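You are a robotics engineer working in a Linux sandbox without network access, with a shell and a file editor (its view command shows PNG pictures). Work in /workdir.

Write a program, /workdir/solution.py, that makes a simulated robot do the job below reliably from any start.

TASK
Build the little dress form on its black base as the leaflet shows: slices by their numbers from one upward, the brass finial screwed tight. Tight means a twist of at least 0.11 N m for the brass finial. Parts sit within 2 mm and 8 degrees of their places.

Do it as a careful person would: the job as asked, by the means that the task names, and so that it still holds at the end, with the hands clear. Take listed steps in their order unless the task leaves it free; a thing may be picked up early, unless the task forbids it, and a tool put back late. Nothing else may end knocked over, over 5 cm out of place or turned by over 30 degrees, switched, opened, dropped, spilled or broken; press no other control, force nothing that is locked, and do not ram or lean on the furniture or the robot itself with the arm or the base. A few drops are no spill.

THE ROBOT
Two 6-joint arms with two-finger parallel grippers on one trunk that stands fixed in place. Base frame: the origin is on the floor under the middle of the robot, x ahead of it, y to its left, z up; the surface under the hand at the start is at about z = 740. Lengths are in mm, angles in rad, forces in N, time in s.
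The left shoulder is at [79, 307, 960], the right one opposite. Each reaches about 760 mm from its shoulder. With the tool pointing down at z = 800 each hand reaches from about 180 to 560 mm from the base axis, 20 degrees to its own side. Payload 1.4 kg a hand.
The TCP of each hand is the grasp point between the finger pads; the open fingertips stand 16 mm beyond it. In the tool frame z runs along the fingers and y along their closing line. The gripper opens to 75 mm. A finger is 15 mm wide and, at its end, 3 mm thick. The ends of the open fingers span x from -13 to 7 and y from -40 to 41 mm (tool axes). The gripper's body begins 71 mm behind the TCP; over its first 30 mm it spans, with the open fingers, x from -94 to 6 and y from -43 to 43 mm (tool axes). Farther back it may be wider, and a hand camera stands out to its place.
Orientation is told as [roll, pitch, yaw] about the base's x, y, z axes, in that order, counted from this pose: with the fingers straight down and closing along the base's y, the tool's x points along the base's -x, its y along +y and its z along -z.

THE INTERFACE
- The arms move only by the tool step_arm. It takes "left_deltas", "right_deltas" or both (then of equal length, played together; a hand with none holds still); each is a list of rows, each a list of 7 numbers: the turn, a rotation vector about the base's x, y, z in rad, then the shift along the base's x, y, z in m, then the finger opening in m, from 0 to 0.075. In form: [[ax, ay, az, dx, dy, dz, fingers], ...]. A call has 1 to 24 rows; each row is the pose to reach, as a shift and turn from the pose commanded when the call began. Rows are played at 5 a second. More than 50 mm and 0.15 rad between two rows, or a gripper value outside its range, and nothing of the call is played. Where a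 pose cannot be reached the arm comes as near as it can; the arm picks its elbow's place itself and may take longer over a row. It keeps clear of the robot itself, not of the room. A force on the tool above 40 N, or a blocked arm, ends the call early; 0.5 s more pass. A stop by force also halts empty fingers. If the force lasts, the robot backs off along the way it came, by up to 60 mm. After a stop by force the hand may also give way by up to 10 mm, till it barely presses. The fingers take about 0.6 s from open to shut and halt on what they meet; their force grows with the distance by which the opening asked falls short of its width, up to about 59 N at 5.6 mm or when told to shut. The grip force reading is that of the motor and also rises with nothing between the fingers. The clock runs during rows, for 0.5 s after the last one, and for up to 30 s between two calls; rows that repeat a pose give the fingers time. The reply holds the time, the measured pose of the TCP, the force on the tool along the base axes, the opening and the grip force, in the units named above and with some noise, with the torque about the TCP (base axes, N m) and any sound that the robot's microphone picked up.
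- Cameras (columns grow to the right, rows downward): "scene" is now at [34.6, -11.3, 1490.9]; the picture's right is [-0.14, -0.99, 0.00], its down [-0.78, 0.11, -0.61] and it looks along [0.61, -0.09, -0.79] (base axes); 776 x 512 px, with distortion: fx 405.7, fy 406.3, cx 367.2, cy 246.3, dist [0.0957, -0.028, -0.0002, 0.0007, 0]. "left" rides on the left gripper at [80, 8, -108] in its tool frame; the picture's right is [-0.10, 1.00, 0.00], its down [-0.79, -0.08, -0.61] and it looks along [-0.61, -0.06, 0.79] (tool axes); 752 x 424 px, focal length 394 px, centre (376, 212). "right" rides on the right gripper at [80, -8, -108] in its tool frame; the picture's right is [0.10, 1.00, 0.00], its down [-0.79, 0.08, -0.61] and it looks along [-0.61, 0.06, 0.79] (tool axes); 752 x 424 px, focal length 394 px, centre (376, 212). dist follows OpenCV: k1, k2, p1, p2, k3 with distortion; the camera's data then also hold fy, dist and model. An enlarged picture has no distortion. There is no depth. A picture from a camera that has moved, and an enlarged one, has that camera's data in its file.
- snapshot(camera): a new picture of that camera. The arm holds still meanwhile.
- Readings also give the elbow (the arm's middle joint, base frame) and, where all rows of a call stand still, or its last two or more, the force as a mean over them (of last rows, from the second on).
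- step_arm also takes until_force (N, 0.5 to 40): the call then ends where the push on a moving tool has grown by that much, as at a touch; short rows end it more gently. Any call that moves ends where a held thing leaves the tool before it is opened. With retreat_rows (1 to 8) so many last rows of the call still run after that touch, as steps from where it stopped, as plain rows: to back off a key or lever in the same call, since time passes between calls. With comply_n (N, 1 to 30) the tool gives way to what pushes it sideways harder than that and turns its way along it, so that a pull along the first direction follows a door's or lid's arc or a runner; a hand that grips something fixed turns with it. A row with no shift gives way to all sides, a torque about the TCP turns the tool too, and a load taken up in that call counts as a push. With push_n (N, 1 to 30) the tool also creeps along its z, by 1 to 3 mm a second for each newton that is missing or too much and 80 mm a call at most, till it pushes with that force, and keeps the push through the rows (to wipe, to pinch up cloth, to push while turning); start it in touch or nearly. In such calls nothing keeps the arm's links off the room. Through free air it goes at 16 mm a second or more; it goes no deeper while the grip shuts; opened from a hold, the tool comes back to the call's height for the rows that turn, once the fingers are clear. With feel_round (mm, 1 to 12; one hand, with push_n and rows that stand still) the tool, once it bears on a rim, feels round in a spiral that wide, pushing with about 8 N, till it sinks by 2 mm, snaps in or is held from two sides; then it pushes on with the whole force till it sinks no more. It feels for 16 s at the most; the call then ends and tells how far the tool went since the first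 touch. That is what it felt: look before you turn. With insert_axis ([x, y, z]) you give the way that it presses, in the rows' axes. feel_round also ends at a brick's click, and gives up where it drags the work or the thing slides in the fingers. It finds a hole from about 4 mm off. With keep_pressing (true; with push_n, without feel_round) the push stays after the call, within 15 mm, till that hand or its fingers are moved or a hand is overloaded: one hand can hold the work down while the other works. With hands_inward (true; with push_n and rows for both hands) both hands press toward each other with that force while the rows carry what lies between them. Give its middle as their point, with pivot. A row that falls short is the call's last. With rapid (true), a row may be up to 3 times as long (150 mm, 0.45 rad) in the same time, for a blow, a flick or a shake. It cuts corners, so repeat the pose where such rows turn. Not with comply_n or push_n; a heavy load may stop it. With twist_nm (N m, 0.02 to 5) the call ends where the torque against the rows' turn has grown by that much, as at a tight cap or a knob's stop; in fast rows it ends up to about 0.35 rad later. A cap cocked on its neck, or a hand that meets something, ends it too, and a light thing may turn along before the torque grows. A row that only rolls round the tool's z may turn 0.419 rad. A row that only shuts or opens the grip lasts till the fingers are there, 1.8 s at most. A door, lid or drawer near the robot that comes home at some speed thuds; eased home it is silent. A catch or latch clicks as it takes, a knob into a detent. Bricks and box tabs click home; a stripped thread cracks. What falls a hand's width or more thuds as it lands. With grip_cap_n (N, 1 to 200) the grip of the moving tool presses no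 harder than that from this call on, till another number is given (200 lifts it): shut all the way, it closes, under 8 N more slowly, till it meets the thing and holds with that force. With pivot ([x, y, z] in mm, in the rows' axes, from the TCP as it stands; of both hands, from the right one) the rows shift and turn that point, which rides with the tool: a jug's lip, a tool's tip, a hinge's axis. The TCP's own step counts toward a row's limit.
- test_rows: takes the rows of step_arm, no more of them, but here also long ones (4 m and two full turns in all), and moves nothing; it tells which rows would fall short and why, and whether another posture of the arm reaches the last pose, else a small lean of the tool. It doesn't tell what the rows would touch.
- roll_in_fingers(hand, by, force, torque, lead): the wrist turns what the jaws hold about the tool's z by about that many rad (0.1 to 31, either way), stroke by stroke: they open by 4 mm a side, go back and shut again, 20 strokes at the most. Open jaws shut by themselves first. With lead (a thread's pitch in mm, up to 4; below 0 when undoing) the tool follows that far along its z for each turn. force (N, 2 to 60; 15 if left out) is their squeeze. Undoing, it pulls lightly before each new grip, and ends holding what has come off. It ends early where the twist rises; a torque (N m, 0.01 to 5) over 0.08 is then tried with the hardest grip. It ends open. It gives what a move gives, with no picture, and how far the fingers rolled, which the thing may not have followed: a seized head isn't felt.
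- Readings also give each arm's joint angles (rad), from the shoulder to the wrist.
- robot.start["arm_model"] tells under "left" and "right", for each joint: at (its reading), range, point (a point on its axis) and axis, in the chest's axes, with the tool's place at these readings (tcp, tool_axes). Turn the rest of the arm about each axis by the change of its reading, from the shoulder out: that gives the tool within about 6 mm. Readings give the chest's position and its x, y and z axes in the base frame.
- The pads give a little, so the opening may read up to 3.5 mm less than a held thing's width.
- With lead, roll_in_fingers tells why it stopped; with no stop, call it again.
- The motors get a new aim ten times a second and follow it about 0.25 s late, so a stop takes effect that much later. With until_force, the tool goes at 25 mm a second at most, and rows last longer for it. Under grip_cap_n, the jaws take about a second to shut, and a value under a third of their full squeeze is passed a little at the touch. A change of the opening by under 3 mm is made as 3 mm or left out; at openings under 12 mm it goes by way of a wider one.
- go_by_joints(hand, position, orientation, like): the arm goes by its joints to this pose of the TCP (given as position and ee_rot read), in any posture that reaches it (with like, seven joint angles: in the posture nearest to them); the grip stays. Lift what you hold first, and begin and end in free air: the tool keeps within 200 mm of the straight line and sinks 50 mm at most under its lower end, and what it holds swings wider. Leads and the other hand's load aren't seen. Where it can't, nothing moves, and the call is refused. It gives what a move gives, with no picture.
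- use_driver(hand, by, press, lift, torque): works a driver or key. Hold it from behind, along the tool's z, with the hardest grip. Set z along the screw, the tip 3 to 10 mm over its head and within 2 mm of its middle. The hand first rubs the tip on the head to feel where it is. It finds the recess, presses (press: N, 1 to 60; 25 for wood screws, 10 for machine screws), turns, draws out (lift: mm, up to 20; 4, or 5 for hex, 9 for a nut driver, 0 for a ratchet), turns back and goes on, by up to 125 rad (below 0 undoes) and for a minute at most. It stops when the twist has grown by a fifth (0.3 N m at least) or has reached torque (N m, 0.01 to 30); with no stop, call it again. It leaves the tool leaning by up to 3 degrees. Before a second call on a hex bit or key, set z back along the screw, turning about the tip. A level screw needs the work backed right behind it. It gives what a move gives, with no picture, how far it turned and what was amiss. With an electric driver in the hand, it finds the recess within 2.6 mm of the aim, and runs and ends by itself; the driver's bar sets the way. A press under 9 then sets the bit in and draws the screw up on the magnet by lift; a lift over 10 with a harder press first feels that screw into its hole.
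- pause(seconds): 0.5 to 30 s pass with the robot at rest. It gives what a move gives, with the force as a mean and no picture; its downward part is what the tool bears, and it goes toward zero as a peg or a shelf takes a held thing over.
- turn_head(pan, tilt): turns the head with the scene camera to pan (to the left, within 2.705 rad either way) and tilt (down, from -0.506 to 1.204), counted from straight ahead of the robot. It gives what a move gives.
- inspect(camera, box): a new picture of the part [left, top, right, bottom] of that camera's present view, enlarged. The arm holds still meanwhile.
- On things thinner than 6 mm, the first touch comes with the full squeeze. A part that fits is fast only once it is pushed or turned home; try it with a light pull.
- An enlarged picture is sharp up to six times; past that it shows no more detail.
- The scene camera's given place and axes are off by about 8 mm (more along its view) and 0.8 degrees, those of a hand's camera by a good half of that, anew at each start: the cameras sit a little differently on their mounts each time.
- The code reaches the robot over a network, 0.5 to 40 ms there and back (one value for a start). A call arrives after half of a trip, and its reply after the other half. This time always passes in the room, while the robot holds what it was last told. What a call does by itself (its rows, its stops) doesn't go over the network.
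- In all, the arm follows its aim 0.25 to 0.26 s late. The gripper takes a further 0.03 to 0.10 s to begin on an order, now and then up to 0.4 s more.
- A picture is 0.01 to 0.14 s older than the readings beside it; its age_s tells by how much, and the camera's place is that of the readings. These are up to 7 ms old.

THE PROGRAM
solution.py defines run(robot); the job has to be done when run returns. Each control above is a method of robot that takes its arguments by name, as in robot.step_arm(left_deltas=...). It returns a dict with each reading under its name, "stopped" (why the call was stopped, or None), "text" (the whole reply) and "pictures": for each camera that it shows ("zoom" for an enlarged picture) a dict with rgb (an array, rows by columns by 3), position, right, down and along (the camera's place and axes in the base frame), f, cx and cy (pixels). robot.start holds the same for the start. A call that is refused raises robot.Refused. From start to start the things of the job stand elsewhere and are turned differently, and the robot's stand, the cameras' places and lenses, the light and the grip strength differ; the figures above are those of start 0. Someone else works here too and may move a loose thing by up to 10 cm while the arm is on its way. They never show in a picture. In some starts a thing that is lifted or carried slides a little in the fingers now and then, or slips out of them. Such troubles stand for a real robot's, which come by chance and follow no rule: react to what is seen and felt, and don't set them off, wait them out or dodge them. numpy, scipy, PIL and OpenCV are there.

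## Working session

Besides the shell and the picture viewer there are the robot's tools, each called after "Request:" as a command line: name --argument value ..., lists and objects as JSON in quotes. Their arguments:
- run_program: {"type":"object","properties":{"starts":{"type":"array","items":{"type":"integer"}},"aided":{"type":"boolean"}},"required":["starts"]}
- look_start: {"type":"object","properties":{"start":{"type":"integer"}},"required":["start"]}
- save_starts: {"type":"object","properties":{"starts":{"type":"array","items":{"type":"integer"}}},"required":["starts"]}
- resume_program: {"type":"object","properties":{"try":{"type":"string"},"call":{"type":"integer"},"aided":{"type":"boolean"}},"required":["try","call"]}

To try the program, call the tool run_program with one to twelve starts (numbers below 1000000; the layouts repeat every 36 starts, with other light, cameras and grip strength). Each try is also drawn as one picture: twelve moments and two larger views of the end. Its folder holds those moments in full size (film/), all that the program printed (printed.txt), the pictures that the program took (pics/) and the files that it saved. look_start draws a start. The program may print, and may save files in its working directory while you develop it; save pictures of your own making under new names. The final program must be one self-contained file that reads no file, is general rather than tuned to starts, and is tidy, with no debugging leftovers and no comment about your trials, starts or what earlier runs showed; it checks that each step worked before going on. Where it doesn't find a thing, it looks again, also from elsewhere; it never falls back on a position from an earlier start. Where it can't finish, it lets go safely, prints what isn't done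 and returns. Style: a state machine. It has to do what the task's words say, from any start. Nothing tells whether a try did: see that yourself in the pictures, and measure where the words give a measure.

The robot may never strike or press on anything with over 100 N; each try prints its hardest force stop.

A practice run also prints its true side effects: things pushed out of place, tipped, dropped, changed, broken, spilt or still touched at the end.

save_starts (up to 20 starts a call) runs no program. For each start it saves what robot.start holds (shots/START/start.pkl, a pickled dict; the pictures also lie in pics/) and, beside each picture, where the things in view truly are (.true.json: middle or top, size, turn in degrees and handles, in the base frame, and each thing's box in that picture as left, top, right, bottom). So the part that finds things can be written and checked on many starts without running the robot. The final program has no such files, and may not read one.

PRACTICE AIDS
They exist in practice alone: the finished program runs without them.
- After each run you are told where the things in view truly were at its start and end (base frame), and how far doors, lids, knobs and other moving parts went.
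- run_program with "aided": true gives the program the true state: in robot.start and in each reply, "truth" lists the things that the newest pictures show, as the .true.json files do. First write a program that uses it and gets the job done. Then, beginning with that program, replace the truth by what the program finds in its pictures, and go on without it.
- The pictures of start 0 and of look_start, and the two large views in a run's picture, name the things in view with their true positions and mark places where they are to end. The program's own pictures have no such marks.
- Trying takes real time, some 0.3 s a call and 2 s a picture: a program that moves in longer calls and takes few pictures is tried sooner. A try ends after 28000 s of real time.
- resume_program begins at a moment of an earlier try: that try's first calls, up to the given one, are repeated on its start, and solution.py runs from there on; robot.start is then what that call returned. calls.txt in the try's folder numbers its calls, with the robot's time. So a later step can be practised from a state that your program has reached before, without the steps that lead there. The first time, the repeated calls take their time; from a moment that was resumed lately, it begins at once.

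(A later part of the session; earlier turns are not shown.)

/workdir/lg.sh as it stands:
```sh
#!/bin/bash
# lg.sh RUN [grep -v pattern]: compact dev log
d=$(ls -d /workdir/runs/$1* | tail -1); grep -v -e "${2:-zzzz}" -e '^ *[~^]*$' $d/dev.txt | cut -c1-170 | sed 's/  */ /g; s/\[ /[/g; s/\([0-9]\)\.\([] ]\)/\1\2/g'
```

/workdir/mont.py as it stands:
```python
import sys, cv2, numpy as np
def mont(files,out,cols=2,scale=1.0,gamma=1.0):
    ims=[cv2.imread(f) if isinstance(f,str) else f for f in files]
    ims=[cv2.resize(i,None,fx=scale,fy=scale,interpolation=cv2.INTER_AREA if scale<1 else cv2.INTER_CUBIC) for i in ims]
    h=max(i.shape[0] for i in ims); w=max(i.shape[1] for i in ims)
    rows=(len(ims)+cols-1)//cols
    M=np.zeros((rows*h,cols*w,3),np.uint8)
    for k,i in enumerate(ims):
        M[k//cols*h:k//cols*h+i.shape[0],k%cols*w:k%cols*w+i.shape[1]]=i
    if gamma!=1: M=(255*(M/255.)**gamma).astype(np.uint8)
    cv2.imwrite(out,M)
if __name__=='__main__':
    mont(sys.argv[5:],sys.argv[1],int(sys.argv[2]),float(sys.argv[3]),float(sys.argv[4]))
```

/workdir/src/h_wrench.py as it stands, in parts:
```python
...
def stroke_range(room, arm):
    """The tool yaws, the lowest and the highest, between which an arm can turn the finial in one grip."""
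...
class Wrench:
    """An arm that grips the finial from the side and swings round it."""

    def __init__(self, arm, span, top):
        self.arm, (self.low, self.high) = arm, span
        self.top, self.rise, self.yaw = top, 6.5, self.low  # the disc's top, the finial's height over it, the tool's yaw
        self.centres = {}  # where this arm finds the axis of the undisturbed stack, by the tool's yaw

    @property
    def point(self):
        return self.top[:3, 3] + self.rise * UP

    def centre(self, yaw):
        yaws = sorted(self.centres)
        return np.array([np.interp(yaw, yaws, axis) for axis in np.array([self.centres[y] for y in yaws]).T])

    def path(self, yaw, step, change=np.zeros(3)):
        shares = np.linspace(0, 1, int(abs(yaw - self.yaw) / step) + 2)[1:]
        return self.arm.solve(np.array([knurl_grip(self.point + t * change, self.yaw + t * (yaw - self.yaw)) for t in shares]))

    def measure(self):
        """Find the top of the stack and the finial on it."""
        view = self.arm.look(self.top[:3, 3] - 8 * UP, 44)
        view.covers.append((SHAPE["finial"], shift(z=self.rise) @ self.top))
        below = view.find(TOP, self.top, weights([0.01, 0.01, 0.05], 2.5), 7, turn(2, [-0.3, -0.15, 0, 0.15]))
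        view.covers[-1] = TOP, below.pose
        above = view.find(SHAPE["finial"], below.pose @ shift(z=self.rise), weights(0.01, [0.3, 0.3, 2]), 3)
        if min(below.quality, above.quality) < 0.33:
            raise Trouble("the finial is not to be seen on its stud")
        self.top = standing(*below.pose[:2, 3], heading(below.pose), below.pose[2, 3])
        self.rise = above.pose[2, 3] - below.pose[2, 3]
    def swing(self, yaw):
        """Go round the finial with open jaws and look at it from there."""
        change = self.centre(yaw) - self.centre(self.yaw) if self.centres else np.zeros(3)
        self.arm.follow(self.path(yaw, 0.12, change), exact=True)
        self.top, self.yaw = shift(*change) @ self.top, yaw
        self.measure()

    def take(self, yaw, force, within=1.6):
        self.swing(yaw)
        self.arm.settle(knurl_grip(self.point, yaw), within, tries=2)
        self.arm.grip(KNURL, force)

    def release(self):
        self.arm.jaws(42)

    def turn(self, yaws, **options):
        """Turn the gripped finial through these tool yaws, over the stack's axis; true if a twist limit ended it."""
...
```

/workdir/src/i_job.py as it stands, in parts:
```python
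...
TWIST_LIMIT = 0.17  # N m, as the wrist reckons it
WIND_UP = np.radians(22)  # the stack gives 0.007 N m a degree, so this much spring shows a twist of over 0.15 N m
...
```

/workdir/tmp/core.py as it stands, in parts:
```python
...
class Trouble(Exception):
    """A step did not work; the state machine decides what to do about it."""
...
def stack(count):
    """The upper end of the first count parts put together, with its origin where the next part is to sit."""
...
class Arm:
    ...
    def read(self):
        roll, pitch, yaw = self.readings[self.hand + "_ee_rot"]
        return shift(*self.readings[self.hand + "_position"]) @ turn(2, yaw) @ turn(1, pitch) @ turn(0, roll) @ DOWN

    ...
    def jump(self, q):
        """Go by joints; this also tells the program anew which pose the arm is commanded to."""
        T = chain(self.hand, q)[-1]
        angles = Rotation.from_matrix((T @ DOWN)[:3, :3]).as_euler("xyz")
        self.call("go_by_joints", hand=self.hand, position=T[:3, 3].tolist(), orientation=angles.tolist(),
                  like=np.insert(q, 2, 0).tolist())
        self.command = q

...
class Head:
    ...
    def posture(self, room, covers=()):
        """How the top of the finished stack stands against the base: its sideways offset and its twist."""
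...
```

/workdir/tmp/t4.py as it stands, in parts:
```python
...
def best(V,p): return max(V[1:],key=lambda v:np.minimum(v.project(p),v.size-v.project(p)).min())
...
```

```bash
        if not self.gauge.seated(self.name):
            raise Trouble("it does not sit on its seat")
        self.room.built += 1
        return self.choose

    def thread(self):
        """Give the finial its first turn in the grip in which it was brought."""
        arm, axis, start = self.arm, shift(*self.arm.held[:3, 3]), self.arm.pose
        self.threaded = True
        arm.follow(arm.solve(shift(z=-0.03 * np.arange(1, 13)) @ axis @ turn(2, -0.08 * np.arange(1, 13)) @ inv(axis) @ start), True, False)
        arm.let_go(45)
        return self.engage

    def engage(self):
        """Bring the arm with the longest stroke to the finial and let it find the stack's axis from both ends."""
        room, seat = self.room, self.room.seat("finial")
        self.arm = arm = max(self.arms, key=lambda arm: np.ptp(stroke_range(room, arm)))
        rise, self.wrench = self.wrench.rise if self.wrench else 6.5, Wrench(arm, stroke_range(room, arm), seat)
        wrench, middle = self.wrench, np.mean(stroke_range(room, arm))
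        wrench.rise, wrench.yaw, arm.opening = rise, middle, 42.0
        self.park(self.other(arm))
        room.loose["finial"] = shift(z=rise) @ seat
        self.travel(arm, arm.solve(knurl_grip(wrench.point, middle) @ shift(z=-45)), True)
        del room.loose["finial"]
        wrench.measure()
        arm.glide(knurl_grip(wrench.point, middle), 8)
        centres = {}
        for yaw in (middle, wrench.low, wrench.high):
            wrench.swing(yaw)
            centres[yaw] = wrench.top[:3, 3]
        wrench.centres = centres
        return self.screw

    def screw(self):
        """Run the finial down with a grip so light that it would slip before it forced anything."""
        wrench = self.wrench
        for _ in range(45):
            before = wrench.rise
            for _ in range(4):
                if wrench.rise < SEATED:
                    return self.tighten
                wrench.take(wrench.high, 12)
                wrench.turn([wrench.low])
                wrench.release()
            if before - wrench.rise < 0.25:
                break
        raise Trouble("it does not go down its thread")

    def tighten(self):
        """Turn till the twist stops the hand, with the stack wound up like a spring as the proof of it."""
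        wrench, limit = self.wrench, TWIST_LIMIT
        start = wrench.high
        for _ in range(12):
            wrench.take(start, 30)
            if not wrench.turn([wrench.low], twist_nm=limit):
                wrench.release()
                continue
            wound = self.head.posture(self.room)[1]
            wrench.turn([wrench.yaw + 0.5])
            wrench.release()
            wrench.arm.jump(wrench.arm.q)
            wrench.swing(wrench.high if wrench.arm.hand == "right" else wrench.low)
            if self.head.posture(self.room)[1] - wound > WIND_UP:
                self.tight = True
                return self.straighten
            limit += 0.03
        raise Trouble("it does not get tight")

    def straighten(self):
        """Tightening has taken up the play of every joint one way: rock the top till it stands square over the base."""
        wrench, clear = self.wrench, self.wrench.high if self.arm.hand == "right" else self.wrench.low
        for _ in range(5):
            wrench.swing(clear)
            offset, twist = self.head.posture(self.room)
            if norm(offset) < 1.2 and abs(twist) < np.radians(3):
                break
            wrench.centres = {yaw: centre + wrench.top[:3, 3] - wrench.centres[clear] - offset for yaw, centre in wrench.centres.items()}
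            swings = (ROCKING if abs(twist) > np.radians(6) else ROCKING[-4:]) - twist
            start = (wrench.low + wrench.high - max(swings.max(), 0) - min(swings.min(), 0)) / 2
            wrench.take(start, 15, 0.8)
            wrench.turn(start + swings)
            self.arm.settle(knurl_grip(wrench.point, wrench.yaw), 0.6, tries=3)
            wrench.release()
        return self.finish

    def finish(self):
        self.arm.let_go(70)
        for arm in self.arms:
            self.park(arm)
        offset, twist = self.head.posture(self.room)
        print(f"Built, with the finial tight; the top stands {norm(offset):.1f} mm and {np.degrees(twist):.0f} degrees off.")

    def recover(self):
        """After a setback: get clear, then go on from what is still known."""
        arm = self.arm
        if self.room.base is None:
            return self.begin
        if arm.load and arm.width > 5 and not self.threaded:
            arm.glide(shift(z=25) @ arm.pose)
            try:
                arm.follow_load(arm.look(apply(arm.held, SHAPE[self.name].middle), SHAPE[self.name].radius + 12), loose=True)
            except Trouble:
                arm.load = None
                return self.recover
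            if self.setbacks[self.name] % 2 and self.name != "neck":
                return self.replan
            self.move = self.room.staging(self.name, self.arms, arm)
            return self.put_down
        if norm(joints(arm.hand, parked(arm)) - arm.q) > 0.15:
            arm.let_go(50)
        return self.engage if self.threaded else self.survey

    def give_up(self):
        """Put down what is in the hand, get clear and say what is not done."""
        left = ORDER[self.room.built:]
        print("Not done: " + ("the finial is not tight" if self.threaded and not self.tight else
                              "the form is not squared up" if self.tight else "not put on: " + ", ".join(left)))
        if self.arm.load and not self.threaded:
            self.move = self.room.staging(self.name, self.arms, self.arm)
            self.put_down()
        for arm in self.arms:
            self.park(arm)


def run(robot):
    job = Job(robot)
    job.run(job.begin)
E
python3 - <<'E'
p='/workdir/src/e_plan.py'; s=open(p).read()
s=s.replace('''    def plan(self, name''','''    def staging(self, name, arms, holder):
        """How to put down the part that the holder has in its hand."""
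        move = self.staging_move(name, [held_take(holder)], arms, holder.held[:3, 3])
        if not move.arm:
            raise Trouble("there is no place to put it down")
        return move

    def plan(self, name''')
s=s.replace('''            takes = [(holder, [Grip(inv(holder.load[1]), holder.width, holder.width + 14, 0.0)], np.zeros(1))]
''','''            takes = [held_take(holder)]
''')
s=s.replace('''def part_balls(''','''def held_take(arm):
    """The grip that an arm has already, as a take: (arm, grips, their costs)."""
    return arm, [Grip(inv(arm.load[1]), arm.width, arm.width + 14, 0.0)], np.zeros(1)


def part_balls(''')
open(p,'w').write(s)
E
cat > devtail.py <<'E'


# ---- dev tail
import pickle as _pk, time as _tm, traceback as _tb, io as _io
np.set_printoptions(precision=1,suppress=True,linewidth=200)
LOG=[]; FITS=[]; STATE=dict(n=0,pic=0,clock=0.,truth=None)
_SL={(87,56):1,(87,57):2,(86,57):3,(81,54):4,(67,44):5,(70,45):6,(76,53):7,(79,55):8,(87,52):9}
_NM={'bun foot':'foot','turned stem':'stem','hem plate':'hem','shoulder piece':'shoulder','form neck':'neck','neck disc':'disc','brass finial':'finial','form base':'base'}
def tname(t): return 'slice %d'%_SL.get((int(t['size'][0]),int(t['size'][1])),0) if t['name']=='form slice' else _NM.get(t['name'])
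def tr(*names): return ' '.join('%s%s y%d t%s'%(tname(t),np.array(t['centre'],int),t['yaw'],t.get('tilt')) for t in STATE['truth'] or [] if tname(t) in names)
class _Rec:
    def __init__(s,r): s.r=r; s.start=r.start; s.Refused=r.Refused
    def __getattr__(s,name):
        def f(**k):
            r=getattr(s.r,name)(**k); STATE['n']+=1; STATE['clock']=r.get('clock',STATE['clock'])
            for p in r.get('pictures',{}).values(): STATE['pic']+=1; p['pic']=STATE['pic']
            if 'truth' in r and r['truth']: STATE['truth']=r['truth']
            LOG.append(dict(n=STATE['n'],name=name,args=k,r={a:b for a,b in r.items() if a!='pictures'},pics={c:{a:b for a,b in p.items() if a!='rgb'} for c,p in r.get('pictures',{}).items()}))
            for l in r.get('text','').split('\n'):
                if any(w in l for w in ('sound','heard','click','thud','crack','reach','stopped','microph','left the','slip')): say('TEXT',l)
            return r
        return f
_out=open('dev.txt','w')
def say(*a): _print('%d|%d|%.0f'%(STATE['n']+globals().get('N0',0),STATE['pic'],STATE['clock']),*a,file=_out,flush=True)
_print=print
def print(*a): say('PRINT',*a); _print(*a)
_vi=View.__init__
def _init(s,picture,*a,**k): _vi(s,picture,*a,**k); s.pic=picture.get('pic',0)
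View.__init__=_init
def _name(shape): return next((k for k,v in [*SHAPE.items(),*OUTLINE.items(),('top',TOP),('socket',SOCKET)] if v is shape),getattr(shape,'name','fingers'))
def _wrap(fn):
    def g(s,shape,*a,**k):
        STATE['depth']=STATE.get('depth',0)+1
        try: r=fn(s,shape,*a,**k)
        finally: STATE['depth']-=1
        if not STATE['depth'] and not STATE.get('mute'): FITS.append(dict(pic=s.pic,name=_name(shape),pose=r.pose,q=r.quality,info=r.information,length=r.length,camera=s.camera,f=s.f,c=s.centre,px=s.outline(shape,r.pose)[1].astype(np.float32),covers=[(_name(c),T) for c,T in s.covers],width=STATE.get('width'),args=a))
        return r
    return g
View.fit=_wrap(View.fit); View.find=_wrap(View.find)
_fg=fingers
def fingers(w): STATE['width']=w; return _fg(w)
_st=stack
def stack(n): s=_st(n); s.name='stack%d'%n; return s
def _after(cls,name,log):
    fn=getattr(cls,name)
    def g(s,*a,**k):
        n=len(FITS); c=STATE['n']
        try: r=fn(s,*a,**k)
        except Exception: say(' x',name,*['%.0f'%(100*f['q']) for f in FITS[n:]]); raise
        t=log(s,r,FITS[n:],*a)
        if t: say(' '+name,*['%.0f'%(100*f['q']) for f in FITS[n:]],*t)
        return r
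    setattr(cls,name,g)
def _d(e): return np.degrees(e[:3]),e[3:]
_after(Arm,'sight',lambda s,r,F,sh,T,w,*a:(s.hand[0],w,*_d(gap(max(F,key=lambda f:f['q'])['pose'],T))))
_after(Arm,'find_fingers',lambda s,r,F:(r,s.mount[:3,3]))
_after(Arm,'grip',lambda s,r,F,*a:(s.width,*a,*[f['q'].__round__(2) for f in FITS[-1:]]))
_fl=Arm.follow_load
def _follow(s,v,loose=False):
    H=s.load[1]; n=len(FITS); _fl(s,v,loose); d=gap(inv(H)@s.load[1],np.eye(4))
    if loose or norm(d[3:])>1 or norm(d[:3])>.03: say(' inhand',*['%.0f'%(100*f['q']) for f in FITS[n:]],*_d(d))
Arm.follow_load=_follow
_after(Gauge,'measure',lambda s,r,F:(*_d(r),'dv',(s.arm.held-F[-3]['pose'])[:3,3]-(F[-1]['pose']-F[-2]['pose'])[:3,3]))
_after(Gauge,'seated',lambda s,r,F,n:(r,(F[-1]['pose']-F[-2]['pose'])[:3,3],tr(n)))
_after(Wrench,'measure',lambda s,r,F:('yaw %.0f'%np.degrees(s.yaw),s.top[:3,3],'tw %.0f rise %.2f'%(np.degrees(heading(s.top))+90,s.rise),tr('finial','neck')))
_after(Wrench,'turn',lambda s,r,F,y:(r,'yaw %.0f'%np.degrees(s.yaw),s.arm.readings[s.arm.hand+'_wrist_force'],s.arm.readings[s.arm.hand+'_torque']) if r or len(y)>1 else 0)
def _offsets():
    T={tname(t):t for t in STATE['truth'] or []}; out=[]
    for k in ORDER:
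        if k not in T: continue
        t=T[k]; P=SHAPE[k].points; m=(P.min(0)+P.max(0))/2; y=np.radians(t['yaw']); c=np.array(t['centre'][:2])-(turn(2,y)[:2,:2]@m[:2])
        out.append('%s%s:%.0f,%.0f,%d'%(k[0],k[-1],*c%100,t['yaw']+90))
    return out[-9::2]
_after(Head,'posture',lambda s,r,F,*a:(r[0][:2],'%.1f'%np.degrees(r[1]),*_offsets()))
_se=search
def search(eye,names,wanted,covers):
    STATE['mute']=1
    try: r=_se(eye,names,wanted,covers)
    finally: STATE['mute']=0
    say(' search',getattr(eye,'hand','head'),*['%s%s:%.0f'%(f.name[0],f.name[-1],100*f.score)+(str(f.pose[:2,3].round()) if len(r)<5 else '') for f in r]); return r
class _P(_pk.Pickler):
    def persistent_id(s,o):
        if isinstance(o,_Rec): return 'robot'
        if isinstance(o,type) and globals().get(o.__name__) is o: return o.__name__
def _dump(job,state):
    for x in [job.head]+job.arms: x.lens=dict(x.lens,rgb=np.zeros(x.lens['rgb'].shape[:2]+(0,)))
    for k in ('pictures','truth'): job.arms[0].readings.pop(k,0)
    with open('st_%d_%s_%s.pkl'%(STATE['n']+globals().get('N0',0),job.name.replace(' ',''),state),'wb') as f: _P(f).dump(job)
def _state(name):
    fn=getattr(Job,name)
    def g(s):
        if name in ('choose','carry','thread','engage','screw','tighten','straighten','recover','calibrate','find_key'): _dump(s,name)
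        if name in ('pick','put_down','carry'): m=s.move; say('==' if name=='pick' else '--',name,s.name,s.arm.hand,np.degrees([heading(m.grip.pose@DOWN),lean(m.grip.pose@DOWN)]).round(),m.final,'%.1f'%m.cost,(s.room.loose[s.name] if name=='pick' else m.goal)[:2,3].round())
        elif name not in ('choose','replan','insert','seat'): say('--',name)
        try: return fn(s)
        except Exception as e:
            if not isinstance(e,Trouble): say(_tb.format_exc()[-600:])
            raise
    setattr(Job,name,g)
for _n in 'begin survey calibrate choose pick find_key replan put_down carry insert seat thread engage screw tighten straighten finish recover give_up'.split():
    if hasattr(Job,_n): _state(_n)
_run=run
def run(robot):
    t=_tm.time(); robot=_Rec(robot)
    try:
        if 'RESUME' in globals():
            u=_pk.Unpickler(open(RESUME,'rb')); u.persistent_load=lambda k: robot if k=='robot' else globals()[k]; job=u.load()
            globals().get('patch',lambda j:0)(job); job.run(getattr(job,globals().get('FROM') or RESUME[:-4].split('/')[-1].split('_',3)[3]))
        else: _run(robot)
    except Exception: say(_tb.format_exc()); print('CRASH',_tb.format_exc()[-700:])
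    finally: _pk.dump((LOG,FITS),open('log.pkl','wb')); say('real',round(_tm.time()-t),'cpu',round(_tm.process_time()))
E
cat > build.py <<'E'
import sys,glob
# build.py (dev build) | final | core | resume RUN CALL [extra.py]
src=''.join(open(f).read() for f in sorted(glob.glob('/workdir/src/*.py')))
open('/workdir/tmp/core.py','w').write(src)
a=sys.argv[1] if len(sys.argv)>1 else ''
extra=''
if a=='resume':
    f=sorted(glob.glob(f'/workdir/runs/{sys.argv[2]}*/st_{sys.argv[3]}_*.pkl'))[0]; print(f); extra=f'\nRESUME={f!r}; N0={int(sys.argv[3])}\n'+''.join(open(x).read() for x in sys.argv[4:])
elif a.endswith('.py'): extra=open(a).read()
if a=='final': open('/workdir/solution.py','w').write(src.rstrip()+'\n')
elif a!='core': open('/workdir/solution.py','w').write(src+extra+open('/workdir/devtail.py').read())
E
python3 build.py; cd tmp; python3 -c "
import sys; sys.path.insert(0,'..'); import solution"; (python3 t3.py 0 1 2 3 4 5 > o1.txt &  python3 t3.py 6 7 8 9 10 11 > o2.txt; wait); cd ..; sed -i '/yaws=np.radians(np.arange(-120/,$d' tplan.py; cat >> tplan.py <<'E'
    room.built-=1; print('t%.0f'%(time.time()-t),*[np.degrees(stroke_range(room,a)).round() for a in arms])
E
(python3 tplan.py 0 1 2 3 4 5 > tmp/o1.txt &  python3 tplan.py 6 7 8 9 10 11 > tmp/o2.txt; wait); cat tmp/o1.txt tmp/o2.txt | sed 's/ s[0-9]:[lr][0-2] / /g;s/ s[0-9]:[lr][0-2] / /g'
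```

```text
0 [ 511. -139.]: ft:l0r0 sm:r1r0 hm:l1 s4:l0r0 s7:r3 sr:l0r0 nk:r0 dc:r0 fl:r1r0 t4 [-35.  74.] [-54. -33.]
1 [493.  18.]: ft:l0 sm:l0 hm:r1 s4:l0 s7:r0r0 sr:l0l0 nk:r0l0 dc:l0 fl:r2r0 t5 [-18.  90.] [-87.  21.]
2 [488.  20.]: ft:r0 sm:r1 hm:l0 s1:r0r0 s5:r0 s8:l0l0 s9:r0l0 sr:l0 nk:r1 dc:l0 fl:r3r0 t4 [-18.  90.] [-87.  21.]
3 [550. -37.]: ft:l1l0 sm:r2 hm:l5r0 s4:l1r0 s5:r0r0 s6:l0r0 s9:r0r0 sr:l1r0 nk:r1r1 dc:l1r1 fl:r0 t7 [-18.  75.] [-69.   0.]
4 [396. 152.]: ft:l0 sm:l1 hm:l1 s1:r0l0 s2:l3 s6:l0 s7:r0l0 sr:l0 nk:r0l0 dc:l0 fl:r0 t4 [ 9. 99.] [-78.  30.]
5 [498. -94.]: ft:l0 sm:l1r0 hm:r1l0 s2:r0l0 s4:l1r0 s8:r0 sr:l1r0 nk:r0r0 dc:r0 fl:r1r0 t5 [-29.  80.] [-78.  -6.]
6 [ 496. -154.]: ft:l0r0 sm:r1r0 hm:l1 s4:r1 s5:r0r0 s8:l0r0 sr:l0r0 nk:r0r0 dc:r1 fl:r0 t4 [-36.  72.] [-57. -36.]
7 [393. -91.]: ft:r0 sm:r0 hm:r2 s4:l1 s8:r0 sr:l2l0 nk:r1r0 dc:r0 fl:r0 t5 [-21.  87.] [-104.    5.]
8 [437. -99.]: ft:r0 sm:r0 hm:r0 s2:l1l0 s4:l0r0 s6:l0l0 s7:r0r0 s9:l2r0 sr:l0r0 nk:r0 dc:r1 fl:r3r0 t6 [-26.  83.] [-96.   3.]
9 [ 434. -193.]: ft:l0 sm:l0 hm:r0 s4:r2 s8:r0 sr:r1r0 nk:r3 dc:r0 fl:r2r0 t5 [-39.  69.] [-75. -33.]
10 [435.   3.]: ft:l4l0 sm:r0r0 hm:r1 s4:l0 s6:r0l0 s7:r0r0 sr:l0 nk:r0r0 dc:l0 fl:r2 t5 [-15.  93.] [-93.  15.]
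11 [ 437. -149.]: ft:r0 sm:r1 hm:l1 s2:r0l0 s6:r0 s8:l0r0 sr:l0r0 nk:r0r0 dc:r0 fl:r1r0 t5 [-33.  75.] [-87. -12.]
```

```bash
cd /workdir; python3 - <<'E'
p='src/i_job.py'; s=open(p).read()
s=s.replace("key=lambda arm: np.ptp(stroke_range(room, arm)))","key=lambda arm: min(np.ptp(stroke_range(room, arm)), 1.45))")
a=s.index("        wrench, limit = self.wrench, TWIST_LIMIT"); b=s.index("    def straighten")
s=s[:a]+'''        wrench, limit, start = self.wrench, TWIST_LIMIT, self.wrench.high
        for _ in range(12):
            wrench.take(start, 30)
            if not wrench.turn([wrench.low], twist_nm=limit):
                wrench.release()
                continue
            wound = None if wrench.hides_top else self.head.posture(self.room)[1]
            wrench.turn([min(wrench.yaw + 0.5, wrench.high)])
            wrench.release()
            wrench.arm.jump(wrench.arm.q)
            wrench.swing(wrench.aside)
            if wound is not None:
                self.tight = self.head.posture(self.room)[1] - wound > WIND_UP
                if self.tight:
                    return self.straighten
                limit += 0.03
            start = max(wrench.aside, wrench.low + 0.9)
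        raise Trouble("it does not get tight")

'''+s[b:]
s=s.replace('''        wrench, clear = self.wrench, self.wrench.high if self.arm.hand == "right" else self.wrench.low
''','''        wrench = self.wrench
''').replace("wrench.swing(clear)","wrench.swing(wrench.aside)").replace("wrench.centres[clear]","wrench.centres[wrench.aside]")
open(p,'w').write(s)
p='src/h_wrench.py'; s=open(p).read()
s=s.replace('''    def centre(self, yaw):''','''    @property
    def bearing(self):
        return np.arctan2(self.top[1, 3], self.top[0, 3])

    @property
    def hides_top(self):
        """Whether the hand stands between the head and the stack."""
        return abs(self.yaw - self.bearing) < 0.6

    @property
    def aside(self):
        """The end of the stroke at which the head sees the stack best."""
        return max(self.low, self.high, key=lambda yaw: abs(yaw - self.bearing))

    def centre(self, yaw):''')
open(p,'w').write(s)
E
python3 build.py
```

```text
(no output)
```

Request:
run_program --starts '[1]' --aided true

```text
start 1: the program ran to its end; ended at 1074 s after 833 calls; force stops 0; side effects: none; picture: runs/026_start1/film.png
truly, at the start (base frame, mm): bun foot middle [434.0, 351.0, 754.0], turned -99.0 degrees; turned stem middle [337.0, -196.0, 762.0], turned -139.0 degrees; hem plate middle [609.0, -120.0, 751.0], turned -153.0 degrees; form slice middle [449.0, -292.0, 753.0], turned -94.0 degrees; form slice middle [358.0, 37.0, 753.0], turned 164.0 degrees; form slice middle [348.0, -302.0, 753.0], turned 155.0 degrees; form slice middle [550.0, 315.0, 753.0], turned -74.0 degrees; form slice middle [478.0, -116.0, 753.0], turned -149.0 degrees; form slice middle [385.0, 213.0, 753.0], turned -121.0 degrees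; form slice middle [538.0, -286.0, 753.0], turned 9.0 degrees; form slice middle [494.0, 143.0, 753.0], turned 154.0 degrees; form slice middle [361.0, -86.0, 753.0], turned -30.0 degrees; shoulder piece middle [404.0, 505.0, 753.0], turned 144.0 degrees; form neck middle [451.0, -394.0, 757.0], turned 136.0 degrees; neck disc middle [352.0, 128.0, 744.0], turned 140.0 degrees; brass finial middle [582.0, -391.0, 750.0], turned -150.0 degrees
truly, at the end (base frame, mm): bun foot middle [495.0, 10.0, 773.0], turned -91.0 degrees; turned stem middle [495.0, 11.0, 799.0], turned -92.0 degrees; hem plate middle [495.0, 10.0, 822.0], turned -91.0 degrees; form slice middle [497.0, 11.0, 838.0], turned -90.0 degrees; form slice middle [498.0, 11.0, 856.0], turned -90.0 degrees; form slice middle [498.0, 11.0, 874.0], turned -89.0 degrees; form slice middle [497.0, 11.0, 892.0], turned -89.0 degrees; form slice middle [495.0, 11.0, 910.0], turned -88.0 degrees; form slice middle [494.0, 10.0, 928.0], turned -89.0 degrees; form slice middle [491.0, 10.0, 946.0], turned -90.0 degrees; form slice middle [492.0, 10.0, 964.0], turned -90.0 degrees; form slice middle [361.0, -86.0, 753.0], turned -30.0 degrees; shoulder piece middle [404.0, 505.0, 753.0], turned 144.0 degrees; form neck middle [451.0, -394.0, 757.0], turned 136.0 degrees; neck disc middle [352.0, 128.0, 744.0], turned 140.0 degrees; brass finial middle [582.0, -391.0, 750.0], turned -150.0 degrees
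hem: the stack is not where it was last seen
hem: the stack is not where it was last seen
hem: the stack is not where it was last seen
slice 8: it does not sit on its seat
slice 8: it is nowhere to be seen
slice 8: it is nowhere to be seen
slice 8: it is nowhere to be seen
slice 8: it is nowhere to be seen
slice 8: it is nowhere to be seen
slice 8: it is nowhere to be seen
slice 8: it is nowhere to be seen
slice 8: it is nowhere to be seen
slice 8: it is nowhere to be seen
slice 8: it is nowhere to be seen
Not done: not put on: slice 8, slice 9, shoulder, neck, disc, finial
```

```bash
cd /workdir; ./lg.sh 026 | awk 'NR<=75' | cut -c1-130; echo; ./lg.sh 026 | grep -n 'seated\|TEXT' | cut -c1-140 | tail -16
```

```text
0|0|0 -- begin
2|0|3 -- survey
20|17|4 search head be:72 s1:91 hm:76 s7:88 s2:82 s4:92 s8:74 s3:83 s9:87 s5:77 ft:82 sr:84 s6:73 sm:81 nk:82 dc:76 fl:61
21|18|4 -- calibrate
24|19|45 find_fingers 83 True [85.5 -4.2 -109.5]
25|20|45 sight 65 r base [-0.1 0.6 1.5] [1.6 -8.9 -2.3]
27|21|48 sight 50 r base [-0 0.3 1.2] [-2.4 2.4 1.2]
29|22|54 sight 50 r base [-0.6 -0.3 0.8] [-2.6 0.5 -3.5]
33|23|66 find_fingers 79 True [82.9 7.9 -111.8]
34|24|66 sight 61 l base [0.9 0 0.8] [7 1.4 -7.7]
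36|25|70 sight 54 l base [-0.3 0.8 0.8] [-4.9 -3.8 3.9]
38|26|75 sight 52 l base [-0.2 -0.1 0.1] [-0 0.2 2 ]
40|26|82 == pick foot left [110 40] True 0.0 [430 360]
42|27|86 sight 80 l foot [0.4 -0.7 0.2] [4.3 0.6 5.3]
44|28|88 sight 69 l foot [0.1 0.4 0.7] [-0.1 0.5 -1.3]
48|29|92 grip 20.2 21.5 0.68
50|30|93 inhand 70 72 [-0 -0 0.2] [-0.3 -0.5 -0.1]
50|30|93 -- carry foot left [110 40] True 0.0 [493 18]
54|31|107 sight 41 r stack [-0.1 0.1 -0.1] [-1.2 -0.3 -1.2]
55|32|107 inhand 71 71 [0.1 0.1 0.2] [-0 -0 0.1]
56|33|107 sight 50 l stack [-0.2 -0.5 0.3] [-0.6 -2.9 2.7]
59|35|109 measure 70 69 51 65 [0.2 -0 -0.2] [-0.9 1 13.7] dv [1 0.6 -1 ]
63|37|112 measure 67 71 49 61 [-0.6 0.1 0.5] [-0.7 -0.4 13.5] dv [1.1 0.5 -0.8]
66|39|114 measure 68 64 52 62 [-0.4 -0.1 0.6] [-0.7 0 3.2] dv [0.6 0.4 -0.5]
69|41|116 measure 69 64 48 62 [-0.1 -0.2 0.5] [-0.5 0 0.6] dv [0.7 0.4 -0.6]
72|42|118 seated 48 71 True [-0.5 -0.1 0.5] foot[495 10 773] y-90 t0
74|42|127 == pick stem left [70 40] True 0.0 [336 -189]
76|43|133 sight 81 l stem [-0.2 0.8 -0.2] [-6.1 -1 1 ]
78|44|134 sight 78 l stem [0.2 0.3 0.2] [-2.2 -1.5 -1.2]
82|45|139 grip 20.2 21.5 0.74
84|46|140 inhand 69 69 [0.1 0.3 0.1] [-0.1 0 -0 ]
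84|46|140 -- carry stem left [69 40] True 0.0 [493 18]
87|47|150 sight 53 r stack [-0.4 -0.5 0.6] [3.5 1.7 1.3]
88|48|150 inhand 74 74 [0.2 -0.1 0.3] [-0 -0.1 0.1]
89|49|150 sight 66 l stack [0.2 -0 0.1] [1.4 1.8 0.7]
92|51|152 measure 74 67 61 71 [0.2 0.6 0.3] [-1.5 1.6 9.9] dv [0.5 1.5 -0.2]
99|53|159 measure 74 61 60 71 [-0.9 1 1.8] [-1.2 -1.1 10.9] dv [0.5 1.5 -0.2]
106|55|166 measure 75 62 61 71 [0.1 0.5 0.3] [-0.1 0.7 11.3] dv [0.4 1.3 -0.1]
109|57|168 measure 74 73 57 75 [0 0.6 0.3] [-0.5 0.7 4.1] dv [0.8 2 -0.5]
112|59|170 measure 74 68 59 73 [0 0.6 0.4] [0.1 0.3 -0.9] dv [0.7 1.7 -0.4]
115|60|173 seated 57 77 True [-0.8 -1.2 -0.4] stem[495 11 799] y-90 t0
117|60|180 == pick hem right [180 40] True 1.2 [607 -112]
119|61|183 sight 74 r hem [-0.5 0.5 -0.8] [0.8 -2.1 -1.9]
121|62|185 sight 79 r hem [-0.1 -0 -0.7] [0.4 0.1 0.8]
126|63|191 grip 10.9 12.0 0.73
128|64|192 inhand 82 82 [-0.2 -0.6 -0.1] [0.1 0.7 0.2]
128|64|192 -- carry hem right [-180 41] True 0.0 [493 18]
131|65|202 x sight 39
131|65|202 PRINT hem: the stack is not where it was last seen
131|65|202 -- recover
133|66|203 inhand 75 76 [0.3 -0.1 0.2] [-0.2 0 -0 ]
133|66|203 -- carry hem right [180 42] True 0.0 [493 18]
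135|67|205 x sight 39
135|67|205 PRINT hem: the stack is not where it was last seen
135|67|205 -- recover
137|68|206 inhand 78 78 [-0 0.1 -0 ] [0 -0 0]
137|68|206 -- put_down hem right [180 41] False 0.3 [600 -130]
139|69|211 inhand 71 70 [-0.2 0.1 -0 ] [0.2 -0 0.1]
145|70|218 == pick hem right [110 40] True 0.2 [603 -129]
147|71|222 sight 74 r hem [-0.3 -0.2 0.2] [-1.9 -1.3 0 ]
149|72|223 sight 78 r hem [-0.1 -0.1 0.3] [-0.3 -3.1 0.3]
154|73|229 grip 20.2 21.5 0.73
156|74|230 inhand 82 85 [0.1 0.1 1 ] [0.5 0.4 -0.1]
156|74|230 -- carry hem right [110 40] True 0.0 [493 18]
158|75|234 x sight 39
158|75|234 PRINT hem: the stack is not where it was last seen
158|75|234 -- recover
160|76|235 inhand 83 82 [-0.1 -0 0 ] [-0 0.1 -0.1]
160|76|235 -- carry hem right [110 40] True 0.0 [493 18]
162|77|237 sight 40 l stack [-0.4 0.2 1 ] [-0.6 -1.2 -4.1]
163|78|237 inhand 83 84 [-0 -0 -0] [-0 0.1 -0 ]
164|79|237 sight 74 r stack [-0.4 0.2 0.2] [-3.6 -2 -0.2]
167|81|239 measure 82 65 57 85 [-0.5 0.4 0.3] [-5.6 -3 11 ] dv [2 2.2 -1.4]
171|83|242 measure 81 69 57 88 [0.1 0.1 -0.4] [0.3 -1.2 12.4] dv [2 0.7 -1 ]
174|85|244 measure 81 70 58 86 [0.5 0.3 -0.8] [0.1 -0.6 12.4] dv [2.1 0.9 -1.2]

26:72|42|118 seated 48 71 True [-0.5 -0.1 0.5] foot[495 10 773] y-90 t0
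41:115|60|173 seated 57 77 True [-0.8 -1.2 -0.4] stem[495 11 799] y-90 t0
78:183|90|250 seated 49 73 True [0.8 -0.8 -0 ] hem[495 10 822] y-92 t0
92:219|106|287 seated 43 94 True [1 -0.9 -0.6] slice 1[497 10 838] y-90 t0
106:256|122|335 seated 46 73 True [0.1 -0.7 -0.1] slice 2[498 11 856] y-89 t0
122:304|142|398 seated 64 56 True [0.2 -0.3 0.3] slice 3[498 11 874] y-89 t0
141:357|168|456 seated 76 64 True [-0.1 -0.2 -0.8] slice 4[497 11 892] y-89 t0
161:418|196|512 seated 51 57 True [0.4 0.3 -0.8] slice 5[496 11 910] y-88 t0
179:473|220|564 seated 32 71 True [-0.3 -1.1 0.8] slice 6[495 11 928] y-88 t0
201:536|244|642 seated 52 69 True [-0.6 0.7 0.6] slice 7[491 10 946] y-89 t0
216:577|262|694 seated 72 66 False [0.1 1 -4 ] slice 8[492 10 964] y-90 t0
```

```bash
cd /workdir; ./lg.sh 026 | sed -n '203,222p' | cut -c1-130; python3 show.py 026 31 65 220 259 261 262
```

```text
540|245|652 sight 70 l slice 8 [0 0.1 0.3] [-0.7 -0.4 0.2]
542|246|654 sight 70 l slice 8 [0.1 0.2 0.6] [-0.7 -0.6 -0.3]
547|247|660 grip 20.2 21.5 0.72
549|248|661 inhand 76 76 [-0.1 0.1 0.3] [0.1 -1 0.2]
549|248|661 -- carry slice 8 left [111 50] True 0.1 [493 18]
554|249|679 sight 65 r stack [0 -0 0.1] [-0 -0.6 -0 ]
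555|250|679 inhand 73 74 [0.1 0.2 1 ] [-0.2 0.7 -0.2]
556|251|679 sight 73 l stack [0 -0 0.1] [-1.8 -1.2 -0.2]
559|253|681 measure 72 82 81 66 [0.2 0.1 -0.1] [-2.5 -2.2 9.8] dv [0.5 -0.4 -0.2]
565|255|686 measure 72 74 71 66 [0 -0.2 0.2] [0.6 1.3 11.2] dv [-0.1 -0 0 ]
568|257|688 measure 72 73 72 67 [-0.3 0.1 0 ] [-0.1 0.1 10.6] dv [0.1 0.2 -0.1]
571|259|690 measure 65 64 68 66 [-0.3 0.3 -0.1] [-0.4 0.2 -0.2] dv [-0.3 -0.4 0 ]
574|261|691 measure 72 75 81 69 [-0.4 0.1 -0.2] [0.2 -0.3 -0.2] dv [-0 0.4 -0.2]
577|262|694 seated 72 66 False [0.1 1 -4 ] slice 8[492 10 964] y-90 t0
577|262|694 PRINT slice 8: it does not sit on its seat
577|262|694 -- recover
579|262|697 -- survey
587|265|713 search head
590|267|716 search head
596|272|718 search head
```

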